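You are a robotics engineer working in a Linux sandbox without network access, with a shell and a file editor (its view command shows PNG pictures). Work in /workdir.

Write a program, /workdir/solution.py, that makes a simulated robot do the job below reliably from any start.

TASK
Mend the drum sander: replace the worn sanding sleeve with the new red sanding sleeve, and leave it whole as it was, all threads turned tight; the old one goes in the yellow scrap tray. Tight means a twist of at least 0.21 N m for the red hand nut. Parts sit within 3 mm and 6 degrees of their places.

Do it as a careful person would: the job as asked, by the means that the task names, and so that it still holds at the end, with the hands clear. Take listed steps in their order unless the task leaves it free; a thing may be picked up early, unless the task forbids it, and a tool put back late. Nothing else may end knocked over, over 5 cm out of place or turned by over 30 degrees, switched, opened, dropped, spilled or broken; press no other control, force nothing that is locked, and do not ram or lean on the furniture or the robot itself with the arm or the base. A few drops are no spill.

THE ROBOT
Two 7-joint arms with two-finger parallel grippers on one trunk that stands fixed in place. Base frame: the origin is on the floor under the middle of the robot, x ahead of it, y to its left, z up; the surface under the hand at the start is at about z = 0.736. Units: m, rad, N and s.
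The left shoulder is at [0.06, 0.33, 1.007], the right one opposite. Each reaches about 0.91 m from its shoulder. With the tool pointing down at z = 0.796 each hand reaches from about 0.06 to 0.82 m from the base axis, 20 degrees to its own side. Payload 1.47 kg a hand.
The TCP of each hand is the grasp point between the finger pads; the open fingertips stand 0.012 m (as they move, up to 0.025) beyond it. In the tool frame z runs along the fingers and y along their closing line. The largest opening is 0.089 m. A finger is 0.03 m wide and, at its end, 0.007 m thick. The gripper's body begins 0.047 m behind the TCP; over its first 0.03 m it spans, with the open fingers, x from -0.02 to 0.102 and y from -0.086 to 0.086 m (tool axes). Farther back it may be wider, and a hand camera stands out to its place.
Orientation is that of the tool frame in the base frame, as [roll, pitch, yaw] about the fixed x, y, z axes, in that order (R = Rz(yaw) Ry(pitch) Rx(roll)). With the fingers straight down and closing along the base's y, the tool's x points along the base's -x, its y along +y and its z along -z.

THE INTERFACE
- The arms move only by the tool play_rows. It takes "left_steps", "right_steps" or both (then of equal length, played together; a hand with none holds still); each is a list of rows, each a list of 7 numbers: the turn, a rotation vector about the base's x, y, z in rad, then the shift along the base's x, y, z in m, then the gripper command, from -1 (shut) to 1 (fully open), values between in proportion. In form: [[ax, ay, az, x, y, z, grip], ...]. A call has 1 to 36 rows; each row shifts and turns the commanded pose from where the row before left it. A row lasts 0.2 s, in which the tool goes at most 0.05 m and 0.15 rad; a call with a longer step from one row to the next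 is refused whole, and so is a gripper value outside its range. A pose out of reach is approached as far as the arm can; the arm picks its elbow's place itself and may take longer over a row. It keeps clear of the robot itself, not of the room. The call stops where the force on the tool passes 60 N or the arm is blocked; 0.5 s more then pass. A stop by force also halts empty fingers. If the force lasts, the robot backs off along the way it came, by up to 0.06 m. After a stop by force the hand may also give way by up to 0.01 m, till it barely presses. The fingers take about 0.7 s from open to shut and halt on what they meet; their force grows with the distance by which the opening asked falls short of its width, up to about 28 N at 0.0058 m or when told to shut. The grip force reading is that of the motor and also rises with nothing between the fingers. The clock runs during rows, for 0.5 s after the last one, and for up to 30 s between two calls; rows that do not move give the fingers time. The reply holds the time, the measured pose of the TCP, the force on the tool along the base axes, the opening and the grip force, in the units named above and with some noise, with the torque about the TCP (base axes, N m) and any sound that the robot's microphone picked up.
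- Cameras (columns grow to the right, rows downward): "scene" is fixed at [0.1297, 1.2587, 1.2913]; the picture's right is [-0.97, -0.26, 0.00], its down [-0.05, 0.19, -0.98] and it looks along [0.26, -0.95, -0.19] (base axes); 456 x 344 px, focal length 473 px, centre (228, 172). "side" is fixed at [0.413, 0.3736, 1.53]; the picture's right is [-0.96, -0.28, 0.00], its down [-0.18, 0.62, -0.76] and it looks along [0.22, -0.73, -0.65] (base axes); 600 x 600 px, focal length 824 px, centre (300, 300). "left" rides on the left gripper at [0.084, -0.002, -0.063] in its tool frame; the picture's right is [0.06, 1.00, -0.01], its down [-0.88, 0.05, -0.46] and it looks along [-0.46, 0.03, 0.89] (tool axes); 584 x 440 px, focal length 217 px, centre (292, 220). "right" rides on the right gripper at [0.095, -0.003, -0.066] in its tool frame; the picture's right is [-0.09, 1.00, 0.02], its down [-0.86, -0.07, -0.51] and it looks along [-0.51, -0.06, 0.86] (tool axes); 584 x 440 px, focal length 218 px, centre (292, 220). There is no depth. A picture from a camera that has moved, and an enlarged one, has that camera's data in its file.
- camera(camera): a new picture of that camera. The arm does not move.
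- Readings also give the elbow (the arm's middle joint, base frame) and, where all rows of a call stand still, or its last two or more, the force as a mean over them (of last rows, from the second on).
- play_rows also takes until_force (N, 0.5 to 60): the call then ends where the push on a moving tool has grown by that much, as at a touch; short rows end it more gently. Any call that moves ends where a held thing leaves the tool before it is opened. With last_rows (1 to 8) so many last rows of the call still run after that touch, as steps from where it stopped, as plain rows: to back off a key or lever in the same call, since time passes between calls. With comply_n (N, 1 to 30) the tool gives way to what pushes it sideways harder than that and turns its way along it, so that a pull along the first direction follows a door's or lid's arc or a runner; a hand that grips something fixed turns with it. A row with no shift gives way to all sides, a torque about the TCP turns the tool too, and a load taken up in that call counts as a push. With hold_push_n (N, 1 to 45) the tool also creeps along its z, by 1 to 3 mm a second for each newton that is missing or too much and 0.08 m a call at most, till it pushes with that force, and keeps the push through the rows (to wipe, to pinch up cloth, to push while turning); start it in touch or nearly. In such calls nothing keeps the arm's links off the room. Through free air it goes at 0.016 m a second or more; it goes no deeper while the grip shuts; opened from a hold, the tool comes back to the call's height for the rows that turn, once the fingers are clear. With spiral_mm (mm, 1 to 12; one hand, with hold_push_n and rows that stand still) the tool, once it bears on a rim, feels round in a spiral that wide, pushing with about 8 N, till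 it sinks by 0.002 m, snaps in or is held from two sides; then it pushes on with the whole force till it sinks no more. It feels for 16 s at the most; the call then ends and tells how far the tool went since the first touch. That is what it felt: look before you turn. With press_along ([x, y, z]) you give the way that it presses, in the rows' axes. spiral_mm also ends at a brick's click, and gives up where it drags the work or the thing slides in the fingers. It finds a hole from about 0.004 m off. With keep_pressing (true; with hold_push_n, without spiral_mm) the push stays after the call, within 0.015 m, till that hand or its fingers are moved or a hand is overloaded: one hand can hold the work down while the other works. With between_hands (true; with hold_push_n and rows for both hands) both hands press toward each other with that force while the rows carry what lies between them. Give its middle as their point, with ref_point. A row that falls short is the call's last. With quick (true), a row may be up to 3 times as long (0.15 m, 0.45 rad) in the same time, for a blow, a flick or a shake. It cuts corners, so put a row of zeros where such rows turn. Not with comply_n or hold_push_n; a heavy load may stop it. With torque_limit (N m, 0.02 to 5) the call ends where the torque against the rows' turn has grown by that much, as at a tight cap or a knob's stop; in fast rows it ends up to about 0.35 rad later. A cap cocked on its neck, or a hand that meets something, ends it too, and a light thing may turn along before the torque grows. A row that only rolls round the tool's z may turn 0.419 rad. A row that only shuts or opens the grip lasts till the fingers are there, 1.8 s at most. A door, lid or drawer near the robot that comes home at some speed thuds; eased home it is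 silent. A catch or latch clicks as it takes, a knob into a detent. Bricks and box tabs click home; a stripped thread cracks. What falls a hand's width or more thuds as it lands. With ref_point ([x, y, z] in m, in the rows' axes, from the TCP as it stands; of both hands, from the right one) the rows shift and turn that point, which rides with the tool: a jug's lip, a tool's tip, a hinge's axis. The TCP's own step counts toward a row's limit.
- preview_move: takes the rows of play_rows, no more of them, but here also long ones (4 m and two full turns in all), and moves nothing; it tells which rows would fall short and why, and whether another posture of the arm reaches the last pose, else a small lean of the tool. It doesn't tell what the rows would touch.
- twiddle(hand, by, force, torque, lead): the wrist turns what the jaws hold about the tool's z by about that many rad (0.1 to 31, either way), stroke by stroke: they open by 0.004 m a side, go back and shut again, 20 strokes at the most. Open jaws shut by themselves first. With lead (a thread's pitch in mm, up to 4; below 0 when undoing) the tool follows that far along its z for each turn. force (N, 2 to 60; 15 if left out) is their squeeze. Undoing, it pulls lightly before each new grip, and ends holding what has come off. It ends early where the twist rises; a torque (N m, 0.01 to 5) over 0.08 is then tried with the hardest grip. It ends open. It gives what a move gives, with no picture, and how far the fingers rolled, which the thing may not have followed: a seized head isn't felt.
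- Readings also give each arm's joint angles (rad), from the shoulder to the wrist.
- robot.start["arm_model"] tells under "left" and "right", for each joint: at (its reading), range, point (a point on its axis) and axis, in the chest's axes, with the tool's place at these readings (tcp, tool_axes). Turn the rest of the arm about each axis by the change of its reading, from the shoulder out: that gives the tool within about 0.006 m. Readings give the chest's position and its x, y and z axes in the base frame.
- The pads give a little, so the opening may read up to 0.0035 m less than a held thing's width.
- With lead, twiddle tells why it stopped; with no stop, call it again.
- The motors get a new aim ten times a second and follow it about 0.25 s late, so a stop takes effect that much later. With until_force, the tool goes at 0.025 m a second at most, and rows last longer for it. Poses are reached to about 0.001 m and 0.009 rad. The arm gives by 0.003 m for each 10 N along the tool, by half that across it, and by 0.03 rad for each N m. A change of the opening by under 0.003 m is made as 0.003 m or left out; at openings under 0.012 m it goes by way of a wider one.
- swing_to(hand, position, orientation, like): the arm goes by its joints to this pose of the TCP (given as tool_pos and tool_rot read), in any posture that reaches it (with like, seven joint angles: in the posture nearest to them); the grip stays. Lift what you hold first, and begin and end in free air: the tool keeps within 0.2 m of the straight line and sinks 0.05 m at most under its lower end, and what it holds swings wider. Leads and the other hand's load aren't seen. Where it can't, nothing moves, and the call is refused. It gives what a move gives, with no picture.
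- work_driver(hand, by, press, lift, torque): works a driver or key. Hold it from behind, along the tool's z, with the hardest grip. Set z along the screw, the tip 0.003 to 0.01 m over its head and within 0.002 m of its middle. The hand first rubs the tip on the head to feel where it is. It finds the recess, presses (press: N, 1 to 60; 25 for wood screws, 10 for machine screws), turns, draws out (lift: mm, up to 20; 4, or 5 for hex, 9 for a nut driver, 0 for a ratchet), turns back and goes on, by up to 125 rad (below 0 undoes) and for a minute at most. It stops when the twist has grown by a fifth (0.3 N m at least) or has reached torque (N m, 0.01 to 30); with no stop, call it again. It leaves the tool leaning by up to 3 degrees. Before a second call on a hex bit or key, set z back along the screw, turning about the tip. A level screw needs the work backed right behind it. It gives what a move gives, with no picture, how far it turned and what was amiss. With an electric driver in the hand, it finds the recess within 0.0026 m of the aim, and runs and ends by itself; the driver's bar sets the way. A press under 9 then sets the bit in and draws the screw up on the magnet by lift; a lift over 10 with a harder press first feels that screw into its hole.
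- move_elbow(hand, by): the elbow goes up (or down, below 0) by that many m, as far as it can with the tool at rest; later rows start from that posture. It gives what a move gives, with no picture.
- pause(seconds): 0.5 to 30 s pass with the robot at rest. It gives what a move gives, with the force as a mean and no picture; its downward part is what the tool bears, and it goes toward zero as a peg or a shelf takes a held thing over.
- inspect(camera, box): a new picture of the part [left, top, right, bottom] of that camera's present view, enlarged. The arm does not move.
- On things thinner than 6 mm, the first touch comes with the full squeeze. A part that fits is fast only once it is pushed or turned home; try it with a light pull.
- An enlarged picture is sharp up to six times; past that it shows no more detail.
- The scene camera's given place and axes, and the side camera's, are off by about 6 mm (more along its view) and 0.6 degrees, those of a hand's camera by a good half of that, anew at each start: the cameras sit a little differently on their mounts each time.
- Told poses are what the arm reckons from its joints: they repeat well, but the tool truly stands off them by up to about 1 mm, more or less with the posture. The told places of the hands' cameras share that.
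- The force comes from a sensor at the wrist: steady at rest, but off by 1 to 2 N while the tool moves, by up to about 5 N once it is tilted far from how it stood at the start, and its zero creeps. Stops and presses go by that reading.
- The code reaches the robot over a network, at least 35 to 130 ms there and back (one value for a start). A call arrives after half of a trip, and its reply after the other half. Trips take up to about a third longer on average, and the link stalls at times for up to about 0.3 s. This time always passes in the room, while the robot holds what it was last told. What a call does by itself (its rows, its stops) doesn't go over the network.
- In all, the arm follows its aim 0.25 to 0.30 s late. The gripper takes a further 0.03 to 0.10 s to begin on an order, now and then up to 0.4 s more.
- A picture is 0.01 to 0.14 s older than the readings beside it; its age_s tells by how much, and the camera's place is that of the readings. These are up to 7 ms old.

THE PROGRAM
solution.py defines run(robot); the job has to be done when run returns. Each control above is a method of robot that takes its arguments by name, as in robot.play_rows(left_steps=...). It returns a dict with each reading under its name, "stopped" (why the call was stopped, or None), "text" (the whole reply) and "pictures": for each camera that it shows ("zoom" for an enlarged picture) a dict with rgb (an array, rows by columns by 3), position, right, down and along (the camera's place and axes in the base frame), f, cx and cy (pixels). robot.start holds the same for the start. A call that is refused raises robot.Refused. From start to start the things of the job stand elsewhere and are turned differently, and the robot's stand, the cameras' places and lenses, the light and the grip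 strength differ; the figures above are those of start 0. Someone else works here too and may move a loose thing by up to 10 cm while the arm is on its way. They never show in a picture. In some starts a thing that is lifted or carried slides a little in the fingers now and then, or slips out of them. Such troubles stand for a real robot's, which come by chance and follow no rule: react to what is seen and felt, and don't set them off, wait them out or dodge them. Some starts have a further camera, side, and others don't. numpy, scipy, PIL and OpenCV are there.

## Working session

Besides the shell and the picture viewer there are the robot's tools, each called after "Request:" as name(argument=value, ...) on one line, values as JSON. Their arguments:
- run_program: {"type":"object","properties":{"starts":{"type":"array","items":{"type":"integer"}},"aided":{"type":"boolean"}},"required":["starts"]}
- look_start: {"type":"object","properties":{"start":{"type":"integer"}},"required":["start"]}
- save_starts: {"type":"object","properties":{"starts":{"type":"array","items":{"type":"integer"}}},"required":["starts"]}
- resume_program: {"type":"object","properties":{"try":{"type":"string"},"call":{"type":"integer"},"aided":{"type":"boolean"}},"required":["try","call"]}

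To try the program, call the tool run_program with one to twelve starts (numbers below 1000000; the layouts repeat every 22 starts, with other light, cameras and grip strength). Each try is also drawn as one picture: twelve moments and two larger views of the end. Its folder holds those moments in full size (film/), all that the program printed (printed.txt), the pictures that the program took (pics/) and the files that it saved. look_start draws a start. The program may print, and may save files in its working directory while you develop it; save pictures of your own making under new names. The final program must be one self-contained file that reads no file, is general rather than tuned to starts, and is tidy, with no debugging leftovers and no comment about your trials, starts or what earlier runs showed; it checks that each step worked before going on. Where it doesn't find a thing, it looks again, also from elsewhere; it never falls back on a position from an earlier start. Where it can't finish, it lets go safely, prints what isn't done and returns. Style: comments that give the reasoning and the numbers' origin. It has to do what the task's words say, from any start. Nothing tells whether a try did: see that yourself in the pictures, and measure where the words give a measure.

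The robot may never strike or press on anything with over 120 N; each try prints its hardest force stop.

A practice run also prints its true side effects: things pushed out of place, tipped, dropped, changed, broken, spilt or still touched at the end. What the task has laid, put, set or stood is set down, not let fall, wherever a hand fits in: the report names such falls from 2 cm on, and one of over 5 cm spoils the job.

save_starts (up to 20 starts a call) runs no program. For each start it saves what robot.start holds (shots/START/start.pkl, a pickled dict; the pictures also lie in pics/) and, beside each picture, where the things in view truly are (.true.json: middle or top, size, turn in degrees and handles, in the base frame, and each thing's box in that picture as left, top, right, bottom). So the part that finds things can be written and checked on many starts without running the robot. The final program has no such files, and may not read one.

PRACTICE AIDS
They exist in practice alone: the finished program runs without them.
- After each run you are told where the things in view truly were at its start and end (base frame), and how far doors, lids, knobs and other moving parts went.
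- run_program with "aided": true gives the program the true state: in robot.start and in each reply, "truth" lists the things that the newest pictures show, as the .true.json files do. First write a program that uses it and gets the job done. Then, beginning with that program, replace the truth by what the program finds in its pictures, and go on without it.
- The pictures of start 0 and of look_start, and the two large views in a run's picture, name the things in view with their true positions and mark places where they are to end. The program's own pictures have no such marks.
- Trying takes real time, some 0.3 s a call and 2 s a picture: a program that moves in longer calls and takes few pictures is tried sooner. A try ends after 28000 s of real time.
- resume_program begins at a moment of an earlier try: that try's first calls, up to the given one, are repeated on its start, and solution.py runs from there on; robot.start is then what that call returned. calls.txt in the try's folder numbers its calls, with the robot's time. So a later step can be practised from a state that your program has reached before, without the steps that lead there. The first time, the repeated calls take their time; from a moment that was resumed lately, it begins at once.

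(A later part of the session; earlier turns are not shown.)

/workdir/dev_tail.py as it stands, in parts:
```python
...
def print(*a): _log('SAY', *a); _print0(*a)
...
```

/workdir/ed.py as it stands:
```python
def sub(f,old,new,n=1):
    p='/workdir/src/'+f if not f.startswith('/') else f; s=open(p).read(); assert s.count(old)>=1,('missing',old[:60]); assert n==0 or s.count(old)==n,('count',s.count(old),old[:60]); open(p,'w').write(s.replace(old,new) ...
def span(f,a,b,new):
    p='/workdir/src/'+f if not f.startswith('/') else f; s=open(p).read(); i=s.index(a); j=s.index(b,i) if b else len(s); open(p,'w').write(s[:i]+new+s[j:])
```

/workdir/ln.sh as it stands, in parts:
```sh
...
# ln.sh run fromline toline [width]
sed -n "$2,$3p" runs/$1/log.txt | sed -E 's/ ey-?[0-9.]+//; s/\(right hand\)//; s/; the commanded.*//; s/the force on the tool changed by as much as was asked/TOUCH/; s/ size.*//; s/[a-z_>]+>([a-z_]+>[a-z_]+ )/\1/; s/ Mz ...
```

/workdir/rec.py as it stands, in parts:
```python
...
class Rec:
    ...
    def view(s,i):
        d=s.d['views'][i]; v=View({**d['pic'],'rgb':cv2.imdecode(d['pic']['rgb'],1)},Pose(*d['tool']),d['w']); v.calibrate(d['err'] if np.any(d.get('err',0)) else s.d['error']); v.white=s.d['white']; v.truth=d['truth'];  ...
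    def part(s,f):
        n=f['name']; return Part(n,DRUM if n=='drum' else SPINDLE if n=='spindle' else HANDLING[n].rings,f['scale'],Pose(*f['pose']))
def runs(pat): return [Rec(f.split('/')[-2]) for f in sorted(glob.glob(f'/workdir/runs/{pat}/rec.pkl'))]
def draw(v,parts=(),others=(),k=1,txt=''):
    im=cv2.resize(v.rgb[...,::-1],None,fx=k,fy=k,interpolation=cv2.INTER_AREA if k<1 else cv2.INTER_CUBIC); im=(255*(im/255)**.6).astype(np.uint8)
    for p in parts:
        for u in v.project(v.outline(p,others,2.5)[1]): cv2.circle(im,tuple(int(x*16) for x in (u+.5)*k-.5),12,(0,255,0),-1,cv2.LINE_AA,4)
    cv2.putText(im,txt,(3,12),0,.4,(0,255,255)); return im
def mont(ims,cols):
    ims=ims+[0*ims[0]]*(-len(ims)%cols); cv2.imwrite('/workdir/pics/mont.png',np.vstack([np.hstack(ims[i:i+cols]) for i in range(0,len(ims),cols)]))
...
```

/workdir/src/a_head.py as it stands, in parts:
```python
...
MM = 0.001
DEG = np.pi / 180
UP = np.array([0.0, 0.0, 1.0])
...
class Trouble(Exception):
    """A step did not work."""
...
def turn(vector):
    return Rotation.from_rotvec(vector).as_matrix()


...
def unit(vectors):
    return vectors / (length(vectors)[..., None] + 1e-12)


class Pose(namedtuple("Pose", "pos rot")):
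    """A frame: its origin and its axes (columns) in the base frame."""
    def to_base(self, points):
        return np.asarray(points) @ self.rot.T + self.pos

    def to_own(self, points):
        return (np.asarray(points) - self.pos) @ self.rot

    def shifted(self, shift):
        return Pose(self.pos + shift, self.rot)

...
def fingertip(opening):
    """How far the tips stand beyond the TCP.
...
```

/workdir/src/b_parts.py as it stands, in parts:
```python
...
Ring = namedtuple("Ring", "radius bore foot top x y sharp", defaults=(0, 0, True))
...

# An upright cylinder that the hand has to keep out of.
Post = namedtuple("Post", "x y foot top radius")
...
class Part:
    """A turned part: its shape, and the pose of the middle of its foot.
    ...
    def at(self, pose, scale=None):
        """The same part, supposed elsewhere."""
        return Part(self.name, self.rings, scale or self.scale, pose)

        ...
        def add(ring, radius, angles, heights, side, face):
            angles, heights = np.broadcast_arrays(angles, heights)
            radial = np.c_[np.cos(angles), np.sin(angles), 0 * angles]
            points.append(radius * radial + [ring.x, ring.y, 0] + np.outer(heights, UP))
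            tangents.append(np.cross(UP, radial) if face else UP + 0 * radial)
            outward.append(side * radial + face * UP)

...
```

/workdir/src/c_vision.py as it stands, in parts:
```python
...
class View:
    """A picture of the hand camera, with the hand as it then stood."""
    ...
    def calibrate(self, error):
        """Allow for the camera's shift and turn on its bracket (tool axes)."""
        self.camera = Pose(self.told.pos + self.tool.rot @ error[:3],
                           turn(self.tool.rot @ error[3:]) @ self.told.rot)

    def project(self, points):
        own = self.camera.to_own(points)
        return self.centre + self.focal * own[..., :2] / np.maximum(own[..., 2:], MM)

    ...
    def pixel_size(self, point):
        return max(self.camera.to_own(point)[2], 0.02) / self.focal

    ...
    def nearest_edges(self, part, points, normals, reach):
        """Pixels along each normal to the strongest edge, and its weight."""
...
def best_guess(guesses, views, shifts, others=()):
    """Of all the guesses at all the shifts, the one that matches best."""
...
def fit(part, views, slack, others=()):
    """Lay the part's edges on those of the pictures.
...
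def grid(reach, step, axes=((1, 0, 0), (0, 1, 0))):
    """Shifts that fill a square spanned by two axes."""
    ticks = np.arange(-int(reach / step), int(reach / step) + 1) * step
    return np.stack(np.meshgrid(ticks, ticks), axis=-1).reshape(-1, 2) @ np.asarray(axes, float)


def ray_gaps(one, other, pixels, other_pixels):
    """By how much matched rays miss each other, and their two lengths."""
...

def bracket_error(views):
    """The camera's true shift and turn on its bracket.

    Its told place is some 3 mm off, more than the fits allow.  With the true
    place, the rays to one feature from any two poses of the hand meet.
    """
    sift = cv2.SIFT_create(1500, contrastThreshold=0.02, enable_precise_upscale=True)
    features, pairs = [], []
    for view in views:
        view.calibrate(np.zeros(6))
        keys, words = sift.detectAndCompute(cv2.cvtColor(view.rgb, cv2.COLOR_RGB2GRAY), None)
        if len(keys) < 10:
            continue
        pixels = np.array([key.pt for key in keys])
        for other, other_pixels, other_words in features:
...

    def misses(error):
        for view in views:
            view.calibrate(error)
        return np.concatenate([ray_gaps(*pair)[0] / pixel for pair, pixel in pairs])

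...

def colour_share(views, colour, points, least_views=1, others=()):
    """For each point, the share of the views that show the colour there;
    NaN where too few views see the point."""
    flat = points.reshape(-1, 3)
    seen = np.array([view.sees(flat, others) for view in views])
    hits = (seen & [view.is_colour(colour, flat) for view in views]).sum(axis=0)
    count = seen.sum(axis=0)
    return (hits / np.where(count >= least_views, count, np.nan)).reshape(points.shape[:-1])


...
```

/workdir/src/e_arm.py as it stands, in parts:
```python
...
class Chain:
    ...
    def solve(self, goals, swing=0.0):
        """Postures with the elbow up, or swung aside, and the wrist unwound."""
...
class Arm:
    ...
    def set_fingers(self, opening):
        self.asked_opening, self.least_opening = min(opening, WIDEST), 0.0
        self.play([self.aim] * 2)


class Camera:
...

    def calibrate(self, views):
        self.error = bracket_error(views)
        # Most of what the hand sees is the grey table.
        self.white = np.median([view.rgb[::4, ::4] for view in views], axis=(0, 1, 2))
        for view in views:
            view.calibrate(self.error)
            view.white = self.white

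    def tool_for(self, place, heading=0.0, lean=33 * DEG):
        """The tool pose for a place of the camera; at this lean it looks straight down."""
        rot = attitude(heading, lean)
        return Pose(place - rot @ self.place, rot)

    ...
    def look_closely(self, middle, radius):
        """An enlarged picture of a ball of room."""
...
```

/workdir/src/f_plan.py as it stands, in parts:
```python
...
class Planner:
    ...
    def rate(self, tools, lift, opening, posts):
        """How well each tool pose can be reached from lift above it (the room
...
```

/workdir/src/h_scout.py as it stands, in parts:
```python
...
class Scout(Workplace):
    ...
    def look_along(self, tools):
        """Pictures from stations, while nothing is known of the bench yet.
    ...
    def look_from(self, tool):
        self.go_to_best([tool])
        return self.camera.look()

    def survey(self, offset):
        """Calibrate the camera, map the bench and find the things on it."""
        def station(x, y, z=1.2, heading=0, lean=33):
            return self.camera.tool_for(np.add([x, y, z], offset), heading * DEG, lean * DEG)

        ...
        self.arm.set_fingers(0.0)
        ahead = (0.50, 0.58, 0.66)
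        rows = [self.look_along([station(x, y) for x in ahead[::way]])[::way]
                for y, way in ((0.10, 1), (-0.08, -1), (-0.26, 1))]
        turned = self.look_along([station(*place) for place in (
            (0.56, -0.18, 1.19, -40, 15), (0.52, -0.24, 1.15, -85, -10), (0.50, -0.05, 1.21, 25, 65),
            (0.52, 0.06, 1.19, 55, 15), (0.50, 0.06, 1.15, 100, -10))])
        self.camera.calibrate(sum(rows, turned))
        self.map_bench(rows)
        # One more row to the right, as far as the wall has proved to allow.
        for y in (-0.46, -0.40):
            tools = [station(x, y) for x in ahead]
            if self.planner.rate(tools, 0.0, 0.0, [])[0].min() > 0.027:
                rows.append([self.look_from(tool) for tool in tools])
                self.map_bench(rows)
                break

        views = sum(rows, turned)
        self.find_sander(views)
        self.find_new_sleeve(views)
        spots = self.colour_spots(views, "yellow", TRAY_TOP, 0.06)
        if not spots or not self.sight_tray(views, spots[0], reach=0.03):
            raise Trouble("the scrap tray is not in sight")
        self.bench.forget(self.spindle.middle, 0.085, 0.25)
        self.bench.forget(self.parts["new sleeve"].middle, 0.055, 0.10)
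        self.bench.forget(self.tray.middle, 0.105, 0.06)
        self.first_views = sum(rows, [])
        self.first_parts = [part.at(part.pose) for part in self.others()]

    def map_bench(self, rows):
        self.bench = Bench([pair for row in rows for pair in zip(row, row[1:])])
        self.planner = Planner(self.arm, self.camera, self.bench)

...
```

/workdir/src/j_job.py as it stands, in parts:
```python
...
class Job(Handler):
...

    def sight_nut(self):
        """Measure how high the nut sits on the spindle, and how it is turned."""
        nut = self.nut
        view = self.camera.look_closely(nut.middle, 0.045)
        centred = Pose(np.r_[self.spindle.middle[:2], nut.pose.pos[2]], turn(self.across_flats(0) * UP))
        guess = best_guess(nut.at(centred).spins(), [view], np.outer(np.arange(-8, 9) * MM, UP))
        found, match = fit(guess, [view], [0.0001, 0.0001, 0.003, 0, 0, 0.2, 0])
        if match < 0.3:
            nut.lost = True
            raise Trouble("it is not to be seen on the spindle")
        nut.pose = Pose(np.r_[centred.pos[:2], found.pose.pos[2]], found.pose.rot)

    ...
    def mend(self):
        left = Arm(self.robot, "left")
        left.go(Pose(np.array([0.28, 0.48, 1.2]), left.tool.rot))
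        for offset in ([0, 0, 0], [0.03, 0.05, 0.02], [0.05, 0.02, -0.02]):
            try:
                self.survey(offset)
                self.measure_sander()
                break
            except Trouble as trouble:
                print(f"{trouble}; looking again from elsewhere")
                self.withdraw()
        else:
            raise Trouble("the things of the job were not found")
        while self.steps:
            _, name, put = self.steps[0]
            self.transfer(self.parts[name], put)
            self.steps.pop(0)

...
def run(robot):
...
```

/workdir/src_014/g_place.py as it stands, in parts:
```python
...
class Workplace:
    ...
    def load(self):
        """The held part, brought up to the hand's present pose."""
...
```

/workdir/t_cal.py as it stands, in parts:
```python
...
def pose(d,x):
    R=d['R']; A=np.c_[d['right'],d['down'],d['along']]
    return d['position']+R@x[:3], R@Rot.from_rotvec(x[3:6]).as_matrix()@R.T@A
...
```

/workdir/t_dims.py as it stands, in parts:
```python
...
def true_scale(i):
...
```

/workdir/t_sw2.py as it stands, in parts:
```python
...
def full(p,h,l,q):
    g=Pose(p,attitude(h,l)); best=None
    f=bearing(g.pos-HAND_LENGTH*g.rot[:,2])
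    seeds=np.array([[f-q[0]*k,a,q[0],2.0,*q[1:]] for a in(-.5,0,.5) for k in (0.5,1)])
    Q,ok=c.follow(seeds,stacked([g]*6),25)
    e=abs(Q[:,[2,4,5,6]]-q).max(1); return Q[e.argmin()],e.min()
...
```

```bash
cd /workdir; for s in 14 19; do echo == $s; grep -n "^FIT.*\(survey\|measure_sander\)\|^END\|^REFUSED" runs/015_start$s/log.txt | sed -E 's/([0-9]\.[0-9]{3})[0-9]+/\1/g; s/tilt \[[^]]*\] T0//; s/true tilt 0//; s/  +/ /g' | cut -c1-170 | head -14; done; grep -n "come_down_on" runs/015_start19/log.txt | sed -n 2,5p | cut -c1-170; grep "FIT.*confirm" runs/015_start19/log.txt | cut -c1-150; grep -h "^END" runs/01[45]_*/log.txt | sed 's/.*cam//' | tr '\n' ';'; echo; grep  "TOUCHERR" runs/01[45]_*/log.txt | sed 's/runs.//; s/.log.txt:TOUCHERR//; s/_start/:/' | tr '\n' ';'
```

```text
== 14
26:FIT survey>find_sander hand nut v16 m0.61 [ 699.7 -215. 887.3] s0.950 ERR [ 3.7 -1. -2.7] size [0.041, 0.037, 0.021]
27:FIT survey>find_new_sleeve new sleeve v16 m0.79 [ 528.8 -221.1 755.2] s0.950 ERR [ 1.8 -0.1 -2.8] size [0.051, 0.051, 0.055]
38:FIT measure_sander hand nut v19 m0.40 [ 696.9 -211.3 886.3] s0.950 ERR [ 0.9 2.7 -3.7] size [0.041, 0.037, 0.021]
39:FIT measure_sander brush wheel v19 m0.44 [ 695.3 -212.2 853.1] s0.943 ERR [-0.7 1.8 -3.9] size [0.092, 0.092, 0.032]
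47:REFUSED survey>look_along>swing it found no way there; nothing moved [0.652, 0.148, 1.115] [ 0.8 0.9 0.1 0.5 -0.5 1.3 0.8]
76:FIT survey>find_sander hand nut v38 m0.63 [ 699.3 -213.6 889.8] s0.950 ERR [ 3.3 0.4 -0.2] size [0.041, 0.037, 0.021]
77:FIT survey>find_new_sleeve new sleeve v38 m0.76 [ 529.1 -219.5 758.5] s0.950 ERR [2.1 1.5 0.5] size [0.051, 0.051, 0.055]
88:FIT measure_sander hand nut v41 m0.80 [ 696.4 -212.7 886. ] s0.950 ERR [ 0.4 1.3 -4. ] size [0.041, 0.037, 0.021]
89:FIT measure_sander brush wheel v41 m0.82 [ 696.5 -212.7 851.9] s0.948 ERR [ 0.5 1.3 -5.1] size [0.092, 0.092, 0.032]
383:END calls 357 pics 91 sim 631.4 real 725 cpu 134 cam [ 88.6 -1.6 -66.9] [-1.9 0.5 3.3 -2.4 -3.7 3.6]
== 19
17:FIT survey>find_sander hand nut v8 m0.61 [ 676.9 -136.9 899.4] s0.950 ERR [ 3.9 1.1 -3.6] size [0.041, 0.037, 0.02]
18:FIT survey>find_new_sleeve new sleeve v8 m0.73 [ 701.5 -248.5 765.6] s0.950 ERR [ 4.5 -0.5 -6.4] size [0.051, 0.051, 0.055]
31:FIT measure_sander hand nut v16 m0.80 [ 673.3 -136.6 898.2] s0.934 ERR [ 0.3 1.4 -4.8] size [0.041, 0.037, 0.02]
32:FIT measure_sander brush wheel v16 m0.81 [ 673.4 -136.7 864.1] s0.930 ERR [ 0.4 1.3 -5.9] size [0.091, 0.091, 0.031]
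236:END calls 220 pics 27 sim 363.9 real 445 cpu 31 cam [ 85.3 1.4 -61.8] [ 5.8 1.3 -3.4 -3.4 -1.5 9.4]
110:  #117 t199 transfer>take>come_down_on>set_fingers  p [ 673.3 -137.   937.5] h17 l-0 F [0.1 0.2 0.3] Mz 0.000 w20.4 g0 q [-0.   0.   1.3 -0. ] ey-0.26
111:  #118 t201 transfer>take>come_down_on>feel until_for=4.0 p [ 673.  -136.8  915.4] h17 l-0 F [-0.1 -0.2  0.9] Mz -0.010 w20.4 g0 q [-0.   0.   1.2 -0. ] ey-0.26 stopp
112:  #119 t202 transfer>take>come_down_on>feel until_for=4.0 p [ 673.4 -136.8  915.4] h17 l-0 F [0.2 0.1 1. ] Mz -0.010 w20.4 g0 q [-0.   0.   1.2 -0. ] ey-0.26 stopped 
122:  #127 t213 transfer>take>come_down_on>set_fingers  p [ 673.4 -136.4  937.2] h-13 l-0 F [0.3 0.3 0.2] Mz -0.010 w20.4 g0 q [-0.   0.   1.3  0.5] ey-0.27
FIT transfer>park>set_down>confirm hand nut v26 m0.85 [549.  -41.1 747.2] tilt [-0. -0.] T0 s0.932 ERR [-1.   0.9 -7.8] true tilt 0 size [0.041, 0.037
 [ 88.3   2.7 -68.5] [1.4 2.5 1.1 3.7 0.6 0.5]; [ 93.3   0.7 -65.2] [ 1.3 -1.4 -4.8  0.7 -6.1  0.2]; [ 87.    5.9 -62.2] [ 2.3 -0.8 -4.9 -6.6  4.4 -3.4]; [ 85.    0.8 -63.2] [ 2.3  0.7 -0.6  2.8 -3.8  5.3]; [ 90.6  -2.6 -66.9] [-0.2 -1.  -3.1  3.6 -1.3 -8.4]; [ 90.6  -0.6 -66.9] [ 0.8 -1.3 -5.4 -1.4  0.5 -0.6]; [ 93.3   1.5 -68. ] [ -3.7   4.5   2.    3.8 -10.    3.9]; [ 90.8  -3.2 -65.5] [ 4.1  1.2 -1.2 -2.1  1.7  0.2]; [ 92.7  -1.3 -65.4] [ 5.4  2.6 -3.7 -1.3 -1.4  2.3]; [ 91.4   5.2 -63.5] [ 1.5 -2.1 -4.2 -2.8  0.8 -0.5]; [ 86.3   1.7 -66.7] [-6.4  1.8  8.2  4.5 -1.4  6.9]; [ 92.8   1.9 -66.6] [-3.4  5.2 -5.   4.  -5.6  0.8]; [ 94.2   1.7 -64.6] [-1.7  0.7 -0.4  5.3  9.9  0.9]; [ 88.6  -1.6 -66.9] [-1.9  0.5  3.3 -2.4 -3.7  3.6]; [ 85.   -6.2 -63.9] [-7.9  4.4  8.4  1.4  5.5  2.2]; [ 87.5  -1.6 -66.5] [-1.5  3.9  1.7 -4.5 -4.8 -0.4]; [ 94.4  -2.2 -65.4] [-3.1 -2.1  0.1 -5.8  3.5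  3.1]; [ 92.7  -3.7 -66.3] [ 0.4 -1.8  4.4 -0.5 -0.4 -1.7]; [ 85.3   1.4 -61.8] [ 5.8  1.3 -3.4 -3.4 -1.5  9.4]; [ 88.7   0.6 -64.8] [-0.6 -0.6  0.8 -7.1  5.3 -2.4]; [ 85.5  -3.6 -66. ] [-2.9  1.2  1.1 -1.   3.5  8.7]; [ 93.3   1.5 -68. ] [ -2.2   3.9  -0.2   3.6 -10.    2. ]; [ 92.7  -1.3 -65.4] [ 5.3  1.8 -3.2 -2.6 -2.1  2.3]; [ 91.4   5.2 -63.5] [ 0.1 -2.2 -2.7 -3.   3.  -1.6];
014:1 -0.1;014:10 -0.0;014:11 1.3;014:12 0.6;014:2 -1.4;014:3 -0.5;014:4 -1.9;014:5 -0.6;014:6 0.1;014:7 1.8;014:8 -2.3;014:9 -0.6;015:13 -0.6;015:15 -1.1;015:16 0.0;015:17 -0.1;015:18 -0.2;015:20 -0.9;015:21 -0.2;015:4 0.2;015:6 -0.1;015:7 -1.0;
```

```bash
cd /workdir; cat > t_fin.py <<'E'
from rec import *
def first(i):
    s=pickle.load(open(f'shots/{i}/start.pkl','rb')); tool=Pose(np.array(s['right_tool_pos']),Rotation.from_euler('xyz',s['right_tool_rot']).as_matrix())
    return View(s['pictures']['right'],tool,s['right_gripper_width'])
def box(v,im,k):
    h,t=v.opening/2,fingertip(v.opening)
    for s in(1,-1):
        P=v.project(v.tool.to_base([[.015,s*h,t-.04],[.015,s*h,t],[-.015,s*h,t],[-.015,s*h,t-.04]]))
        cv2.polylines(im,[(((P+.5)*k-.5)*16).astype(np.int32)],False,(0,255,0),1,cv2.LINE_AA,4)
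    return im
if __name__=='__main__':
    r=Rec('014_start12'); v=first(12); v.calibrate(r.d['error'])
    a=box(v,draw(v,k=3),3)[700:1140,290:1458]
    ims=[]
    for i in (29,[f['views'][0] for f in r.fits if f['name']=='flange'][1]):
        v=r.view(i); ims.append(box(v,draw(v),1))
    cv2.imwrite('pics/mont.png',np.vstack([a,np.hstack(ims)]))
E
python3 t_fin.py
```

```text
(no output)
```

View /workdir/pics/mont.png

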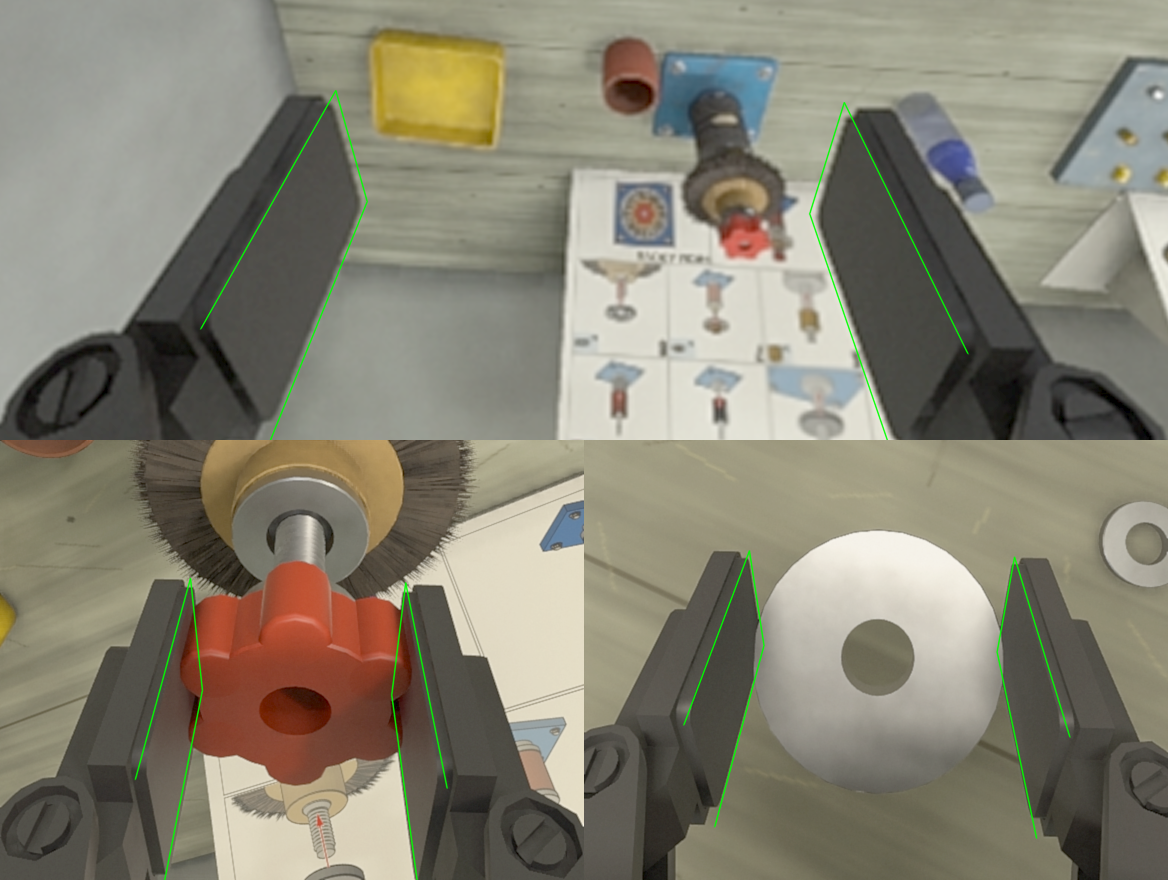

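```bash
cd /workdir && cat > t_fin2.py <<'E'
from t_fin import *
# lines: start, end (x, y beyond pad, z before tip) mm, and two offset directions each
L=[((-10,.7,0),(10,.7,0),(0,1,0),(0,0,1)), ((-14.5,.7,5),(-14.5,.7,32),(0,1,0),(1,0,0)),
   ((15,7.5,2),(15,7.5,14),(0,1,0),(1,0,0)), ((15,3.7,0),(15,6.7,0),(0,0,1),(1,0,0))]
N=[14,18,10,5]
def own(v,x):
    h,t=v.opening/2,fingertip(v.opening); P=[];T=[];G=[]
    for s in(1,-1):
        for k,(a,b,d1,d2) in enumerate(L):
            p=np.linspace(a,b,N[k])+x[2*k]*np.array(d1)+x[2*k+1]*np.array(d2)
            P.append(p*MM*[1,s,-1]+[0,s*h,t]); T.append(np.tile(unit(np.subtract(b,a)*[1.,s,-1]),(N[k],1))); G+=[k]*N[k]
    return np.vstack(P),np.vstack(T),np.array(G)
class Mid:
    def __init__(s,v): s.middle=v.tool.pos
R=[r for r in runs('01[45]_*') if r.run[:3]=='014' or r.start>12]; obs=[]
for r in R:
    ids=[f['views'][0] for f in r.fits if 'sight_nut' in f['where']][:2]
    e=r.d['views'][ids[0]]['err']; obs.append((e,[first(r.start)]+[r.view(i) for i in ids]))
x=np.zeros(8+6*len(obs)); S=np.r_[[MM]*3,[1e-3]*3]
for reach in (4,3,2,1.2,.8):
    D=[]
    for j,(e,V) in enumerate(obs):
        for v in V:
            v.calibrate(e+x[8+6*j:14+6*j]*S); P,T,G=own(v,x); P=v.tool.to_base(P); a=unit(v.project(P+T@v.tool.rot.T*1e-4)-v.project(P)); nm=a[:,1]-1j*a[:,0]
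            off,w=v.nearest_edges(Mid(v),P,nm,reach*MM); D.append((j,v,v.project(P)@[1,1j]+off*nm,nm,np.sqrt(w)*v.pixel_size(v.tool.pos)/MM,G))
    def res(x,only=None):
        out=[]
        for j,v,t,nm,w,G in D:
            if only is not None and j!=only: out.append(np.full(len(w),np.nan)); continue
            v.calibrate(obs[j][0]+x[8+6*j:14+6*j]*S); out.append(((v.project(v.tool.to_base(own(v,x)[0]))@[1,1j]-t)*np.conj(nm)).real*w/(.2*reach))
        return np.concatenate(out)
    pri=np.r_[[.5,5]*4,[1,1,1,1,1,1]*len(obs)]
    for it in range(2):
        r0=res(x); J=np.nan_to_num([(res(x+.01*e,None if k<8 else (k-8)//6)-r0)/.01 for k,e in enumerate(np.eye(len(x)))]); w=1/(1+r0**2); x=x-np.linalg.solve((J*w)@J.T+np.diag(pri**2),J@(w*r0)+pri**2*x)
    print(reach,x[:8],np.median(abs(res(x)))*.2*reach)
X=x[8:].reshape(-1,6); print(X.mean(0),X.std(0))
for r,y in zip(R,X): print(r.run,y)
r0=res(x).reshape(len(D),-1)*.2*reach
for k in range(4): print(k,[np.median(r0[i::3][:,:47][:,D[0][5][:47]==k]).round(2) for i in range(3)])
E
python3 t_fin2.py
```

```text
4 [-0.62  0.51 -0.83  0.22 -0.4   0.12  1.13  0.07] 0.1240245139996985
3 [-0.71  0.61 -0.85  0.23 -0.45  0.14  1.15  0.07] 0.13134263952954506
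2 [-0.79  0.69 -0.9   0.26 -0.52  0.15  1.28  0.14] 0.09983671997779599
1.2 [-0.83  0.74 -0.92  0.23 -0.57  0.16  1.4   0.23] 0.10480759614720232
0.8 [-0.85  0.76 -0.92  0.18 -0.59  0.16  1.52  0.31] 0.09037832285945745
[-0.78  0.02  0.93  0.14 -0.02  0.15] [1.1  0.35 0.64 0.95 0.35 1.09]
014_start1 [-0.58  0.33  1.05  0.35 -0.38  0.13]
014_start10 [-0.45  0.02  1.03  0.07  0.1   0.3 ]
014_start11 [-1.21  0.21  0.16  0.12 -0.14  0.6 ]
014_start12 [-1.14  0.38  0.8  -0.35  0.2   1.63]
014_start2 [ 0.71  0.15  0.92 -1.01  0.33  1.09]
014_start3 [-0.15  0.24  1.37 -0.46  0.11  0.71]
014_start4 [ 0.43 -0.16  0.89  0.45  0.12  0.11]
014_start5 [-1.5  -0.06  2.67  0.95  0.27 -0.04]
014_start6 [-0.56 -0.14  0.62 -0.39  0.09  0.57]
014_start7 [-1.31  0.28  0.35 -0.87 -0.11  1.08]
014_start8 [ 0.68 -0.31  1.03 -0.21 -0.13  0.07]
014_start9 [-0.57 -0.42  1.36  0.96  0.2  -0.78]
015_start13 [-0.25  0.43  1.1   0.65  0.15 -0.55]
015_start14 [-4.03 -0.43  0.06  3.38 -0.72 -3.27]
015_start15 [-0.26 -0.01  1.05 -1.19 -0.11  2.38]
015_start16 [-0.68 -0.26  0.89 -0.47 -0.38  0.75]
015_start17 [-0.98  1.05  1.63  0.28  0.33 -0.36]
015_start18 [-0.8  -0.22  1.24 -0.24  0.21  0.24]
015_start19 [-3.21 -0.47 -0.67  0.65 -1.04 -0.94]
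015_start20 [-0.1  -0.03  1.11  0.67  0.36 -0.48]
015_start21 [-0.42 -0.12  0.91 -0.46  0.03  0.01]
0 [np.float64(0.07), np.float64(-0.07), np.float64(0.04)]
1 [np.float64(-0.05), np.float64(0.05), np.float64(-0.03)]
2 [np.float64(0.06), np.float64(0.08), np.float64(-0.02)]
3 [np.float64(0.04), np.float64(-0.02), np.float64(0.02)]
```

```bash
cd /workdir && python3 - <<'E'
from ed import *
sub('b_parts.py','return Part(self.name, self.rings, scale or self.scale, pose)','return type(self)(self.name, self.rings, scale or self.scale, pose)')
s=open('src/b_parts.py').read()
s+='''class Fingers(Part):
    """The open fingers, as a part whose foot lies between their tips and
    whose one ring is the gap between them."""

    # The straight edges of a finger's outline: the pad's end and far side, the
    # finger's back and end.  In mm along the tool's x, from the pad's face
    # outward, and from the tip; measured in enlarged pictures.
    LINES = np.array([[[-10.0, -0.1, -0.8], [10.0, -0.1, -0.8]], [[-14.3, -0.2, -5.0], [-14.3, -0.2, -32.0]],
                      [[15.2, 6.9, -3.0], [15.2, 6.9, -14.0]], [[15.3, 3.0, -1.5], [15.3, 6.3, -1.5]]])

    def edges(self, eye, spacing=None):
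        lines = self.LINES + [0, self.rings[0].radius, 0]
        starts, ends = np.swapaxes(np.vstack([lines, lines * [1, -1, 1]]), 0, 1)
        return np.linspace(starts, ends, 12).reshape(-1, 3), np.tile(unit(ends - starts), (12, 1))


'''
open('src/b_parts.py','w').write(s)
span('c_vision.py','def bracket_error','    sift = cv2','''def sight_fingertips(view):
    """Where the middle of the open fingertips is (tool frame), and where the
    told place of the camera makes it seem to be."""
    tool, tips = view.tool, fingertip(view.opening) * UP
    fingers = Fingers("fingers", [Ring(view.opening / 2 / MM, 0, 0, 0)], 1.0, Pose(tool.to_base(tips), tool.rot))
    view.calibrate(np.zeros(6))
    view.opening = 1.0  # so that they do not hide themselves
    guesses = [fingers.at(fingers.pose.shifted(depth * MM * view.camera.rot[:, 2])) for depth in range(-18, 19, 2)]
    found, match = fit(best_guess(guesses, [view], grid(0.012, MM, view.camera.rot.T[:2])), [view],
                       [0.005] * 3 + [0.005] * 3 + [0])
    if match < 0.7:
        raise Trouble("the fingers do not show well enough to calibrate the camera")
    return tips, tool.to_own(found.pose.pos)


def bracket_error(views, finger_view):
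    """The camera's true shift and turn on its bracket.

    Its told place is some 3 mm off, more than the fits allow.  From the true
    place, the fingertips are seen where they are, and the rays to one feature
    from any two poses of the hand meet.
    """
    tips, seeming = sight_fingertips(finger_view)
    place = finger_view.tool.to_own(finger_view.told.pos)
''')
span('c_vision.py','    def misses(error):','def colour_share','''    def error_for(vector):
        return np.r_[tips - turn(vector) @ (seeming - place) - place, vector]

    def misses(vector):
        for view in views:
            view.calibrate(error_for(vector))
        return np.concatenate([ray_gaps(*pair)[0] / pixel for pair, pixel in pairs])

    vector = np.zeros(3)
    for loss, pixels in (("soft_l1", 0.5), ("cauchy", 0.3)):
        vector = optimize.least_squares(misses, vector, loss=loss, f_scale=pixels, x_scale=0.003).x
    return error_for(vector)


''')
E
cat > t_fin3.py <<'E'
from t_fin import *
from t_dims import true_scale
from multiprocessing import Pool
def job(run):
    r=Rec(run); V=r.d['views']; ms=[f for f in r.fits if 'measure_sander' in f['where']][-2:]; end=ms[0]['views'][0]
    ids=[i for i in range(end) if 'look_along' in V[i]['where']][-14:]
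    sn=[f['views'][0] for f in r.fits if 'sight_nut' in f['where']][0]; out=[]
    E=[V[sn]['err'],bracket_error([r.view(i) for i in ids],r.view(sn)),bracket_error([r.view(i) for i in ids[:9]],r.view(sn))]
    try: d=np.subtract(*sight_fingertips(first(r.start)))-np.subtract(*sight_fingertips(r.view(sn)))
    except Trouble: d=np.full(3,np.nan)
    for e in E:
        def vw(i): v=r.view(i); v.calibrate(e); return v
        vs=[vw(i) for i in ms[0]['views']]
        nut,_=fit(best_guess([r.part(ms[0])],vs,np.outer(np.arange(-7,8)*MM,UP)),vs,[.003]*3+[0,0,.2,.03]); wh,_=fit(best_guess([r.part(ms[1])],vs,np.outer(np.arange(-7,8)*MM,UP),[nut]),vs,[.003]*3+[0,0,0,.03],[nut])
        row=[*((nut.middle-ms[0]['truth']['centre'])*1000),(wh.middle-ms[1]['truth']['centre'])[2]*1000,100*((nut.scale+wh.scale)/2/true_scale(r.start)-1)]
        H=[]
        for f in [f for f in r.fits if f['where'].endswith('transfer>measure_load') and f['truth'] and f['m']>.5][:6]:
            v=vw(f['views'][0]); p=r.part(f); p=p.at(p.pose.shifted(f['truth']['centre']-p.middle),(nut.scale+wh.scale)/2); q,_=fit(best_guess([p],[v],grid(.003,MM)),[v],[.003]*3+[.03]*3+[0]); H.append((q.middle-f['truth']['centre'])@v.tool.rot*1000)
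        out.append(np.r_[row,np.median(H,0)])
    return np.array(out),d*1000,(E[2]-E[1])[3:]*1000
R=[r.split('/')[-1] for r in sorted(glob.glob('runs/01[45]_*'))]
O=Pool(2).map(job,R); A=np.array([o[0] for o in O]); pickle.dump((R,O),open('/tmp/fin3.pkl','wb'))
print('nut xyz, wheel z, scale%, inhand xyz(tool)')
for k in range(3): print(k,'mean',A[:,k].mean(0),'\n   std',A[:,k].std(0),'\n   max',abs(A[:,k]).max(0))
for k in (1,2): D=np.array([o[k] for o in O]); print(np.nanmean(D,0),np.nanstd(D,0),np.isnan(D[:,0]).sum())
E
OMP_NUM_THREADS=1 python3 t_fin3.py
```

```text
nut xyz, wheel z, scale%, inhand xyz(tool)
0 mean [ 0.1  -0.02 -0.15  0.27  0.01 -0.19  0.12  0.23] 
   std [0.35 0.59 1.64 2.11 1.11 0.52 0.6  1.06] 
   max [0.88 1.41 4.76 5.91 3.19 1.37 1.96 3.  ]
1 mean [ 0.09  0.01 -0.05  0.62 -0.71 -0.23  0.23  0.4 ] 
   std [0.36 0.53 0.62 0.65 0.38 0.4  0.55 0.59] 
   max [0.86 1.33 1.84 2.02 1.57 1.2  1.55 1.69]
2 mean [ 0.09  0.01 -0.05  0.64 -0.69 -0.25  0.24  0.43] 
   std [0.37 0.53 0.67 0.75 0.43 0.48 0.55 0.68] 
   max [0.86 1.34 1.82 2.93 1.49 1.28 1.6  1.71]
[ 0.01 -0.11  0.12] [0.32 0.24 0.35] 0
[-0.32 -0.   -0.02] [2.68 4.62 1.49] 0<string>:124: RuntimeWarning: invalid value encountered in sqrt
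<string>:124: RuntimeWarning: invalid value encountered in sqrt
```

```bash
cd /workdir; python3 - <<'E'
from ed import *
span('b_parts.py','NUT = [','# An upright cylinder','''NUT = [Ring(12.4, 6.2, 0, 7.5), Ring(17.0, 6.4, 7.5, 22.0)] + [
    Ring(5.85, 0, 7.5, 22.0, 16.15 * np.cos(k * 60 * DEG), 16.15 * np.sin(k * 60 * DEG))
    for k in range(6)]
WASHER = [Ring(16.9, 8.55, 0, 5.1)]
WHEEL = [Ring(18.05, 8.5, 18.0, 34.6), Ring(28.35, 8.5, 1.0, 18.0),
         Ring(50.0, 8.5, 0, 17.5, sharp=False)]
SPACER = [Ring(13.55, 8.55, 0, 20.1)]
FLANGE = [Ring(29.2, 8.55, 0, 7.9)]
SLEEVE = [Ring(27.8, 25.75, 0, 59.8)]
DRUM = [Ring(25.1, 0, 0, 61.1)]

''')
sub('e_arm.py','''    def calibrate(self, views):
        self.error = bracket_error(views)
''','''    def calibrate(self, views):
        self.arm.set_fingers(0.06)
        finger_view = self.look_closely(self.arm.tool.pos, 0.055)
        self.arm.set_fingers(0.0)
        self.error = bracket_error(views, finger_view)
''')
span('h_scout.py','        def station(x','        self.map_bench(rows)\n        # One','''        def stations(y):
            return [self.camera.tool_for(np.add([x, y, 1.2], offset)) for x in (0.50, 0.58, 0.66)]

        # The stations lie before the robot's chest, well over all that
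        # stands on the table.
        self.arm.set_fingers(0.0)
        rows = [self.look_along(stations(y)[::way])[::way] for y, way in ((0.10, 1), (-0.08, -1), (-0.26, 1))]
        self.camera.calibrate(sum(rows, []))
''')
span('h_scout.py','            tools = [station(x, y)','                self.map_bench','''            if self.planner.rate(stations(y), 0.0, 0.0, [])[0].min() > 0.027:
                rows.append([self.look_from(tool) for tool in stations(y)])
''')
sub('h_scout.py','views = sum(rows, turned)','views = sum(rows, [])')
sub('h_scout.py','self.first_views = sum(rows, [])','self.first_views = views')
sub('j_job.py','[0.03, 0.05, 0.02], [0.05, 0.02, -0.02]','[-0.03, 0.03, 0.01], [-0.06, 0.01, -0.02]')
E
cat t_bench.py | head -30; n=$(grep -n "did not get it" runs/015_start17/log.txt | head -1 | cut -d: -f1); ./ln.sh 015_start17 $((n-5)) $((n+32)) 150 | grep -v "travel>go.*w0.0" | sed -E 's/ F \[[^]]*\]//'; python3 t_bench.py 1 '015_start17'
```

```text
from rec import *
def show(h,bare,txt='',marks=()):
    im=cv2.applyColorMap((np.clip(h,0,30)*8).astype(np.uint8),cv2.COLORMAP_TURBO); im[(h<=1)]=(60,60,60); im[bare&(h<=1)]=(170,170,170); im[h>30]=0
    im=cv2.resize(im,None,fx=4,fy=4,interpolation=0)
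    for m in marks: cv2.circle(im,tuple(int(x) for x in ((m[:2]-Bench.CORNER)/Bench.CELL*4+2)[::-1]),4,(255,255,255),1)
    im=im[::-1,::-1][40:-40,60:].copy(); cv2.putText(im,txt,(3,14),0,.5,(255,255,255)); return im
if __name__=='__main__':
    mont([show(r.d['heights'],r.d['bare'],r.run,[p[0] for p in r.d['parts'].values()]+[t[0] for t in [r.d['tray']] if t]) for r in runs(sys.argv[2]) if 'heights' in r.d],int(sys.argv[1]))
FIT take>confirm spacer v57 m0.97 [411.1 40.6 755.2] tilt [-0. -0.] T0 s0.917 ERR [-0.9 -1.4 -1.8] true tilt 0
 #298 t525 settle>go p [412.1 40.7 860.6] h47 l0 w39.3 g0 q [ 0. -0. 0.8 0. ]
 #299 t526 settle>go p [410.9 40.8 860.8] h47 l0 w39.3 g0 q [ 0. -0. 0.8 0. ]
 #300 t530 come_down_on>feel until_for=4.0 p [411.5 40.7 781. ] h47 l0 w39.3 g0 q [ 0. -0. 0.6 0. ]
 #301 t532 grasp>set_fingers p [411.5 40.7 781. ] h47 l0 w0.0 g20 q [ 0. -0. 0.6 0. ]
SAY spacer: the fingers did not get it; trying again
 #302 t533 back_off>set_fingers p [411.5 40.7 781. ] h47 l0 w38.7 g0 q [ 0. -0. 0.6 0. ]
 #303 t538 back_off>feel until_for=10 p [411.1 39.9 856.7] h47 l0 w38.7 g0 q [ 0. -0. 0.8 0. ]
 #304 t539 seek>set_fingers p [410.7 41.1 856.9] h47 l0 w0.0 g23 q [ 0. -0. 0.8 0. ]
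 #306 t542 travel>swing dq 0.04 p [ 426.1 28.2 1012.2] h45 l20 w0.0 g22 q [ 0. 0. 0.8 -0. ]
MERIT 35 of 35
 #309 t546 travel>swing dq 0.03 p [ 425.2 -115.8 1011.7] h31 l20 w0.0 g23 q [ 0.7 0.5 0.9 -0.4]
MERIT 32 of 35
FIT seek>examine spacer v59 m0.43 [473.5 -29.7 754. ] tilt [ 1.8 -0.3] T2 s0.917 ERR [134.5 -10.7 -3. ] true tilt 0
FIT seek>examine spacer v59 m0.21 [382.1 -2.5 756.8] tilt [ 12.6 -15.7] T21 s0.917 ERR [43.1 16.5 -0.2] true tilt 0
FIT seek>examine spacer v59 m0.33 [389.7 4. 777.7] tilt [-56.9 6.3] T89 s0.917 ERR [50.7 23. 20.7] true tilt 0
 #313 t556 travel>swing dq 0.06 p [ 456.5 98.4 1196.9] h-0 l33 w0.0 g22 q [-0.2 -0.5 1.3 1. ]
MERIT 35 of 35
 #316 t559 travel>swing dq 0.04 p [ 536.7 97.2 1093.9] h0 l33 w0.0 g22 q [-0.2 -0.4 1. 1. ]
MERIT 35 of 35
 #319 t562 travel>swing dq 0.01 p [ 615.8 97. 1095. ] h0 l33 w0.0 g23 q [-0.2 -0.3 1. 0.8]
MERIT 35 of 35
SAY spacer: there is no free way for the hand; trying again
 #322 t565 back_off>set_fingers p [ 616. 96.7 1094.5] h0 l33 w38.7 g0 q [-0.2 -0.3 1. 0.8]
 #323 t566 seek>set_fingers p [ 616. 96.7 1094.5] h0 l33 w0.0 g23 q [-0.2 -0.3 1. 0.8]
 #324 t568 travel>swing dq 0.05 p [ 425.5 27.7 1012.9] h44 l20 w0.0 g23 q [-0. -0. 0.8 0. ]
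MERIT 35 of 35
 #327 t571 travel>swing dq 0.10 p [ 310. 103.2 1012.8] h60 l20 w0.0 g23 q [ 0.1 0. 0.8 -0. ]
MERIT 35 of 35
```

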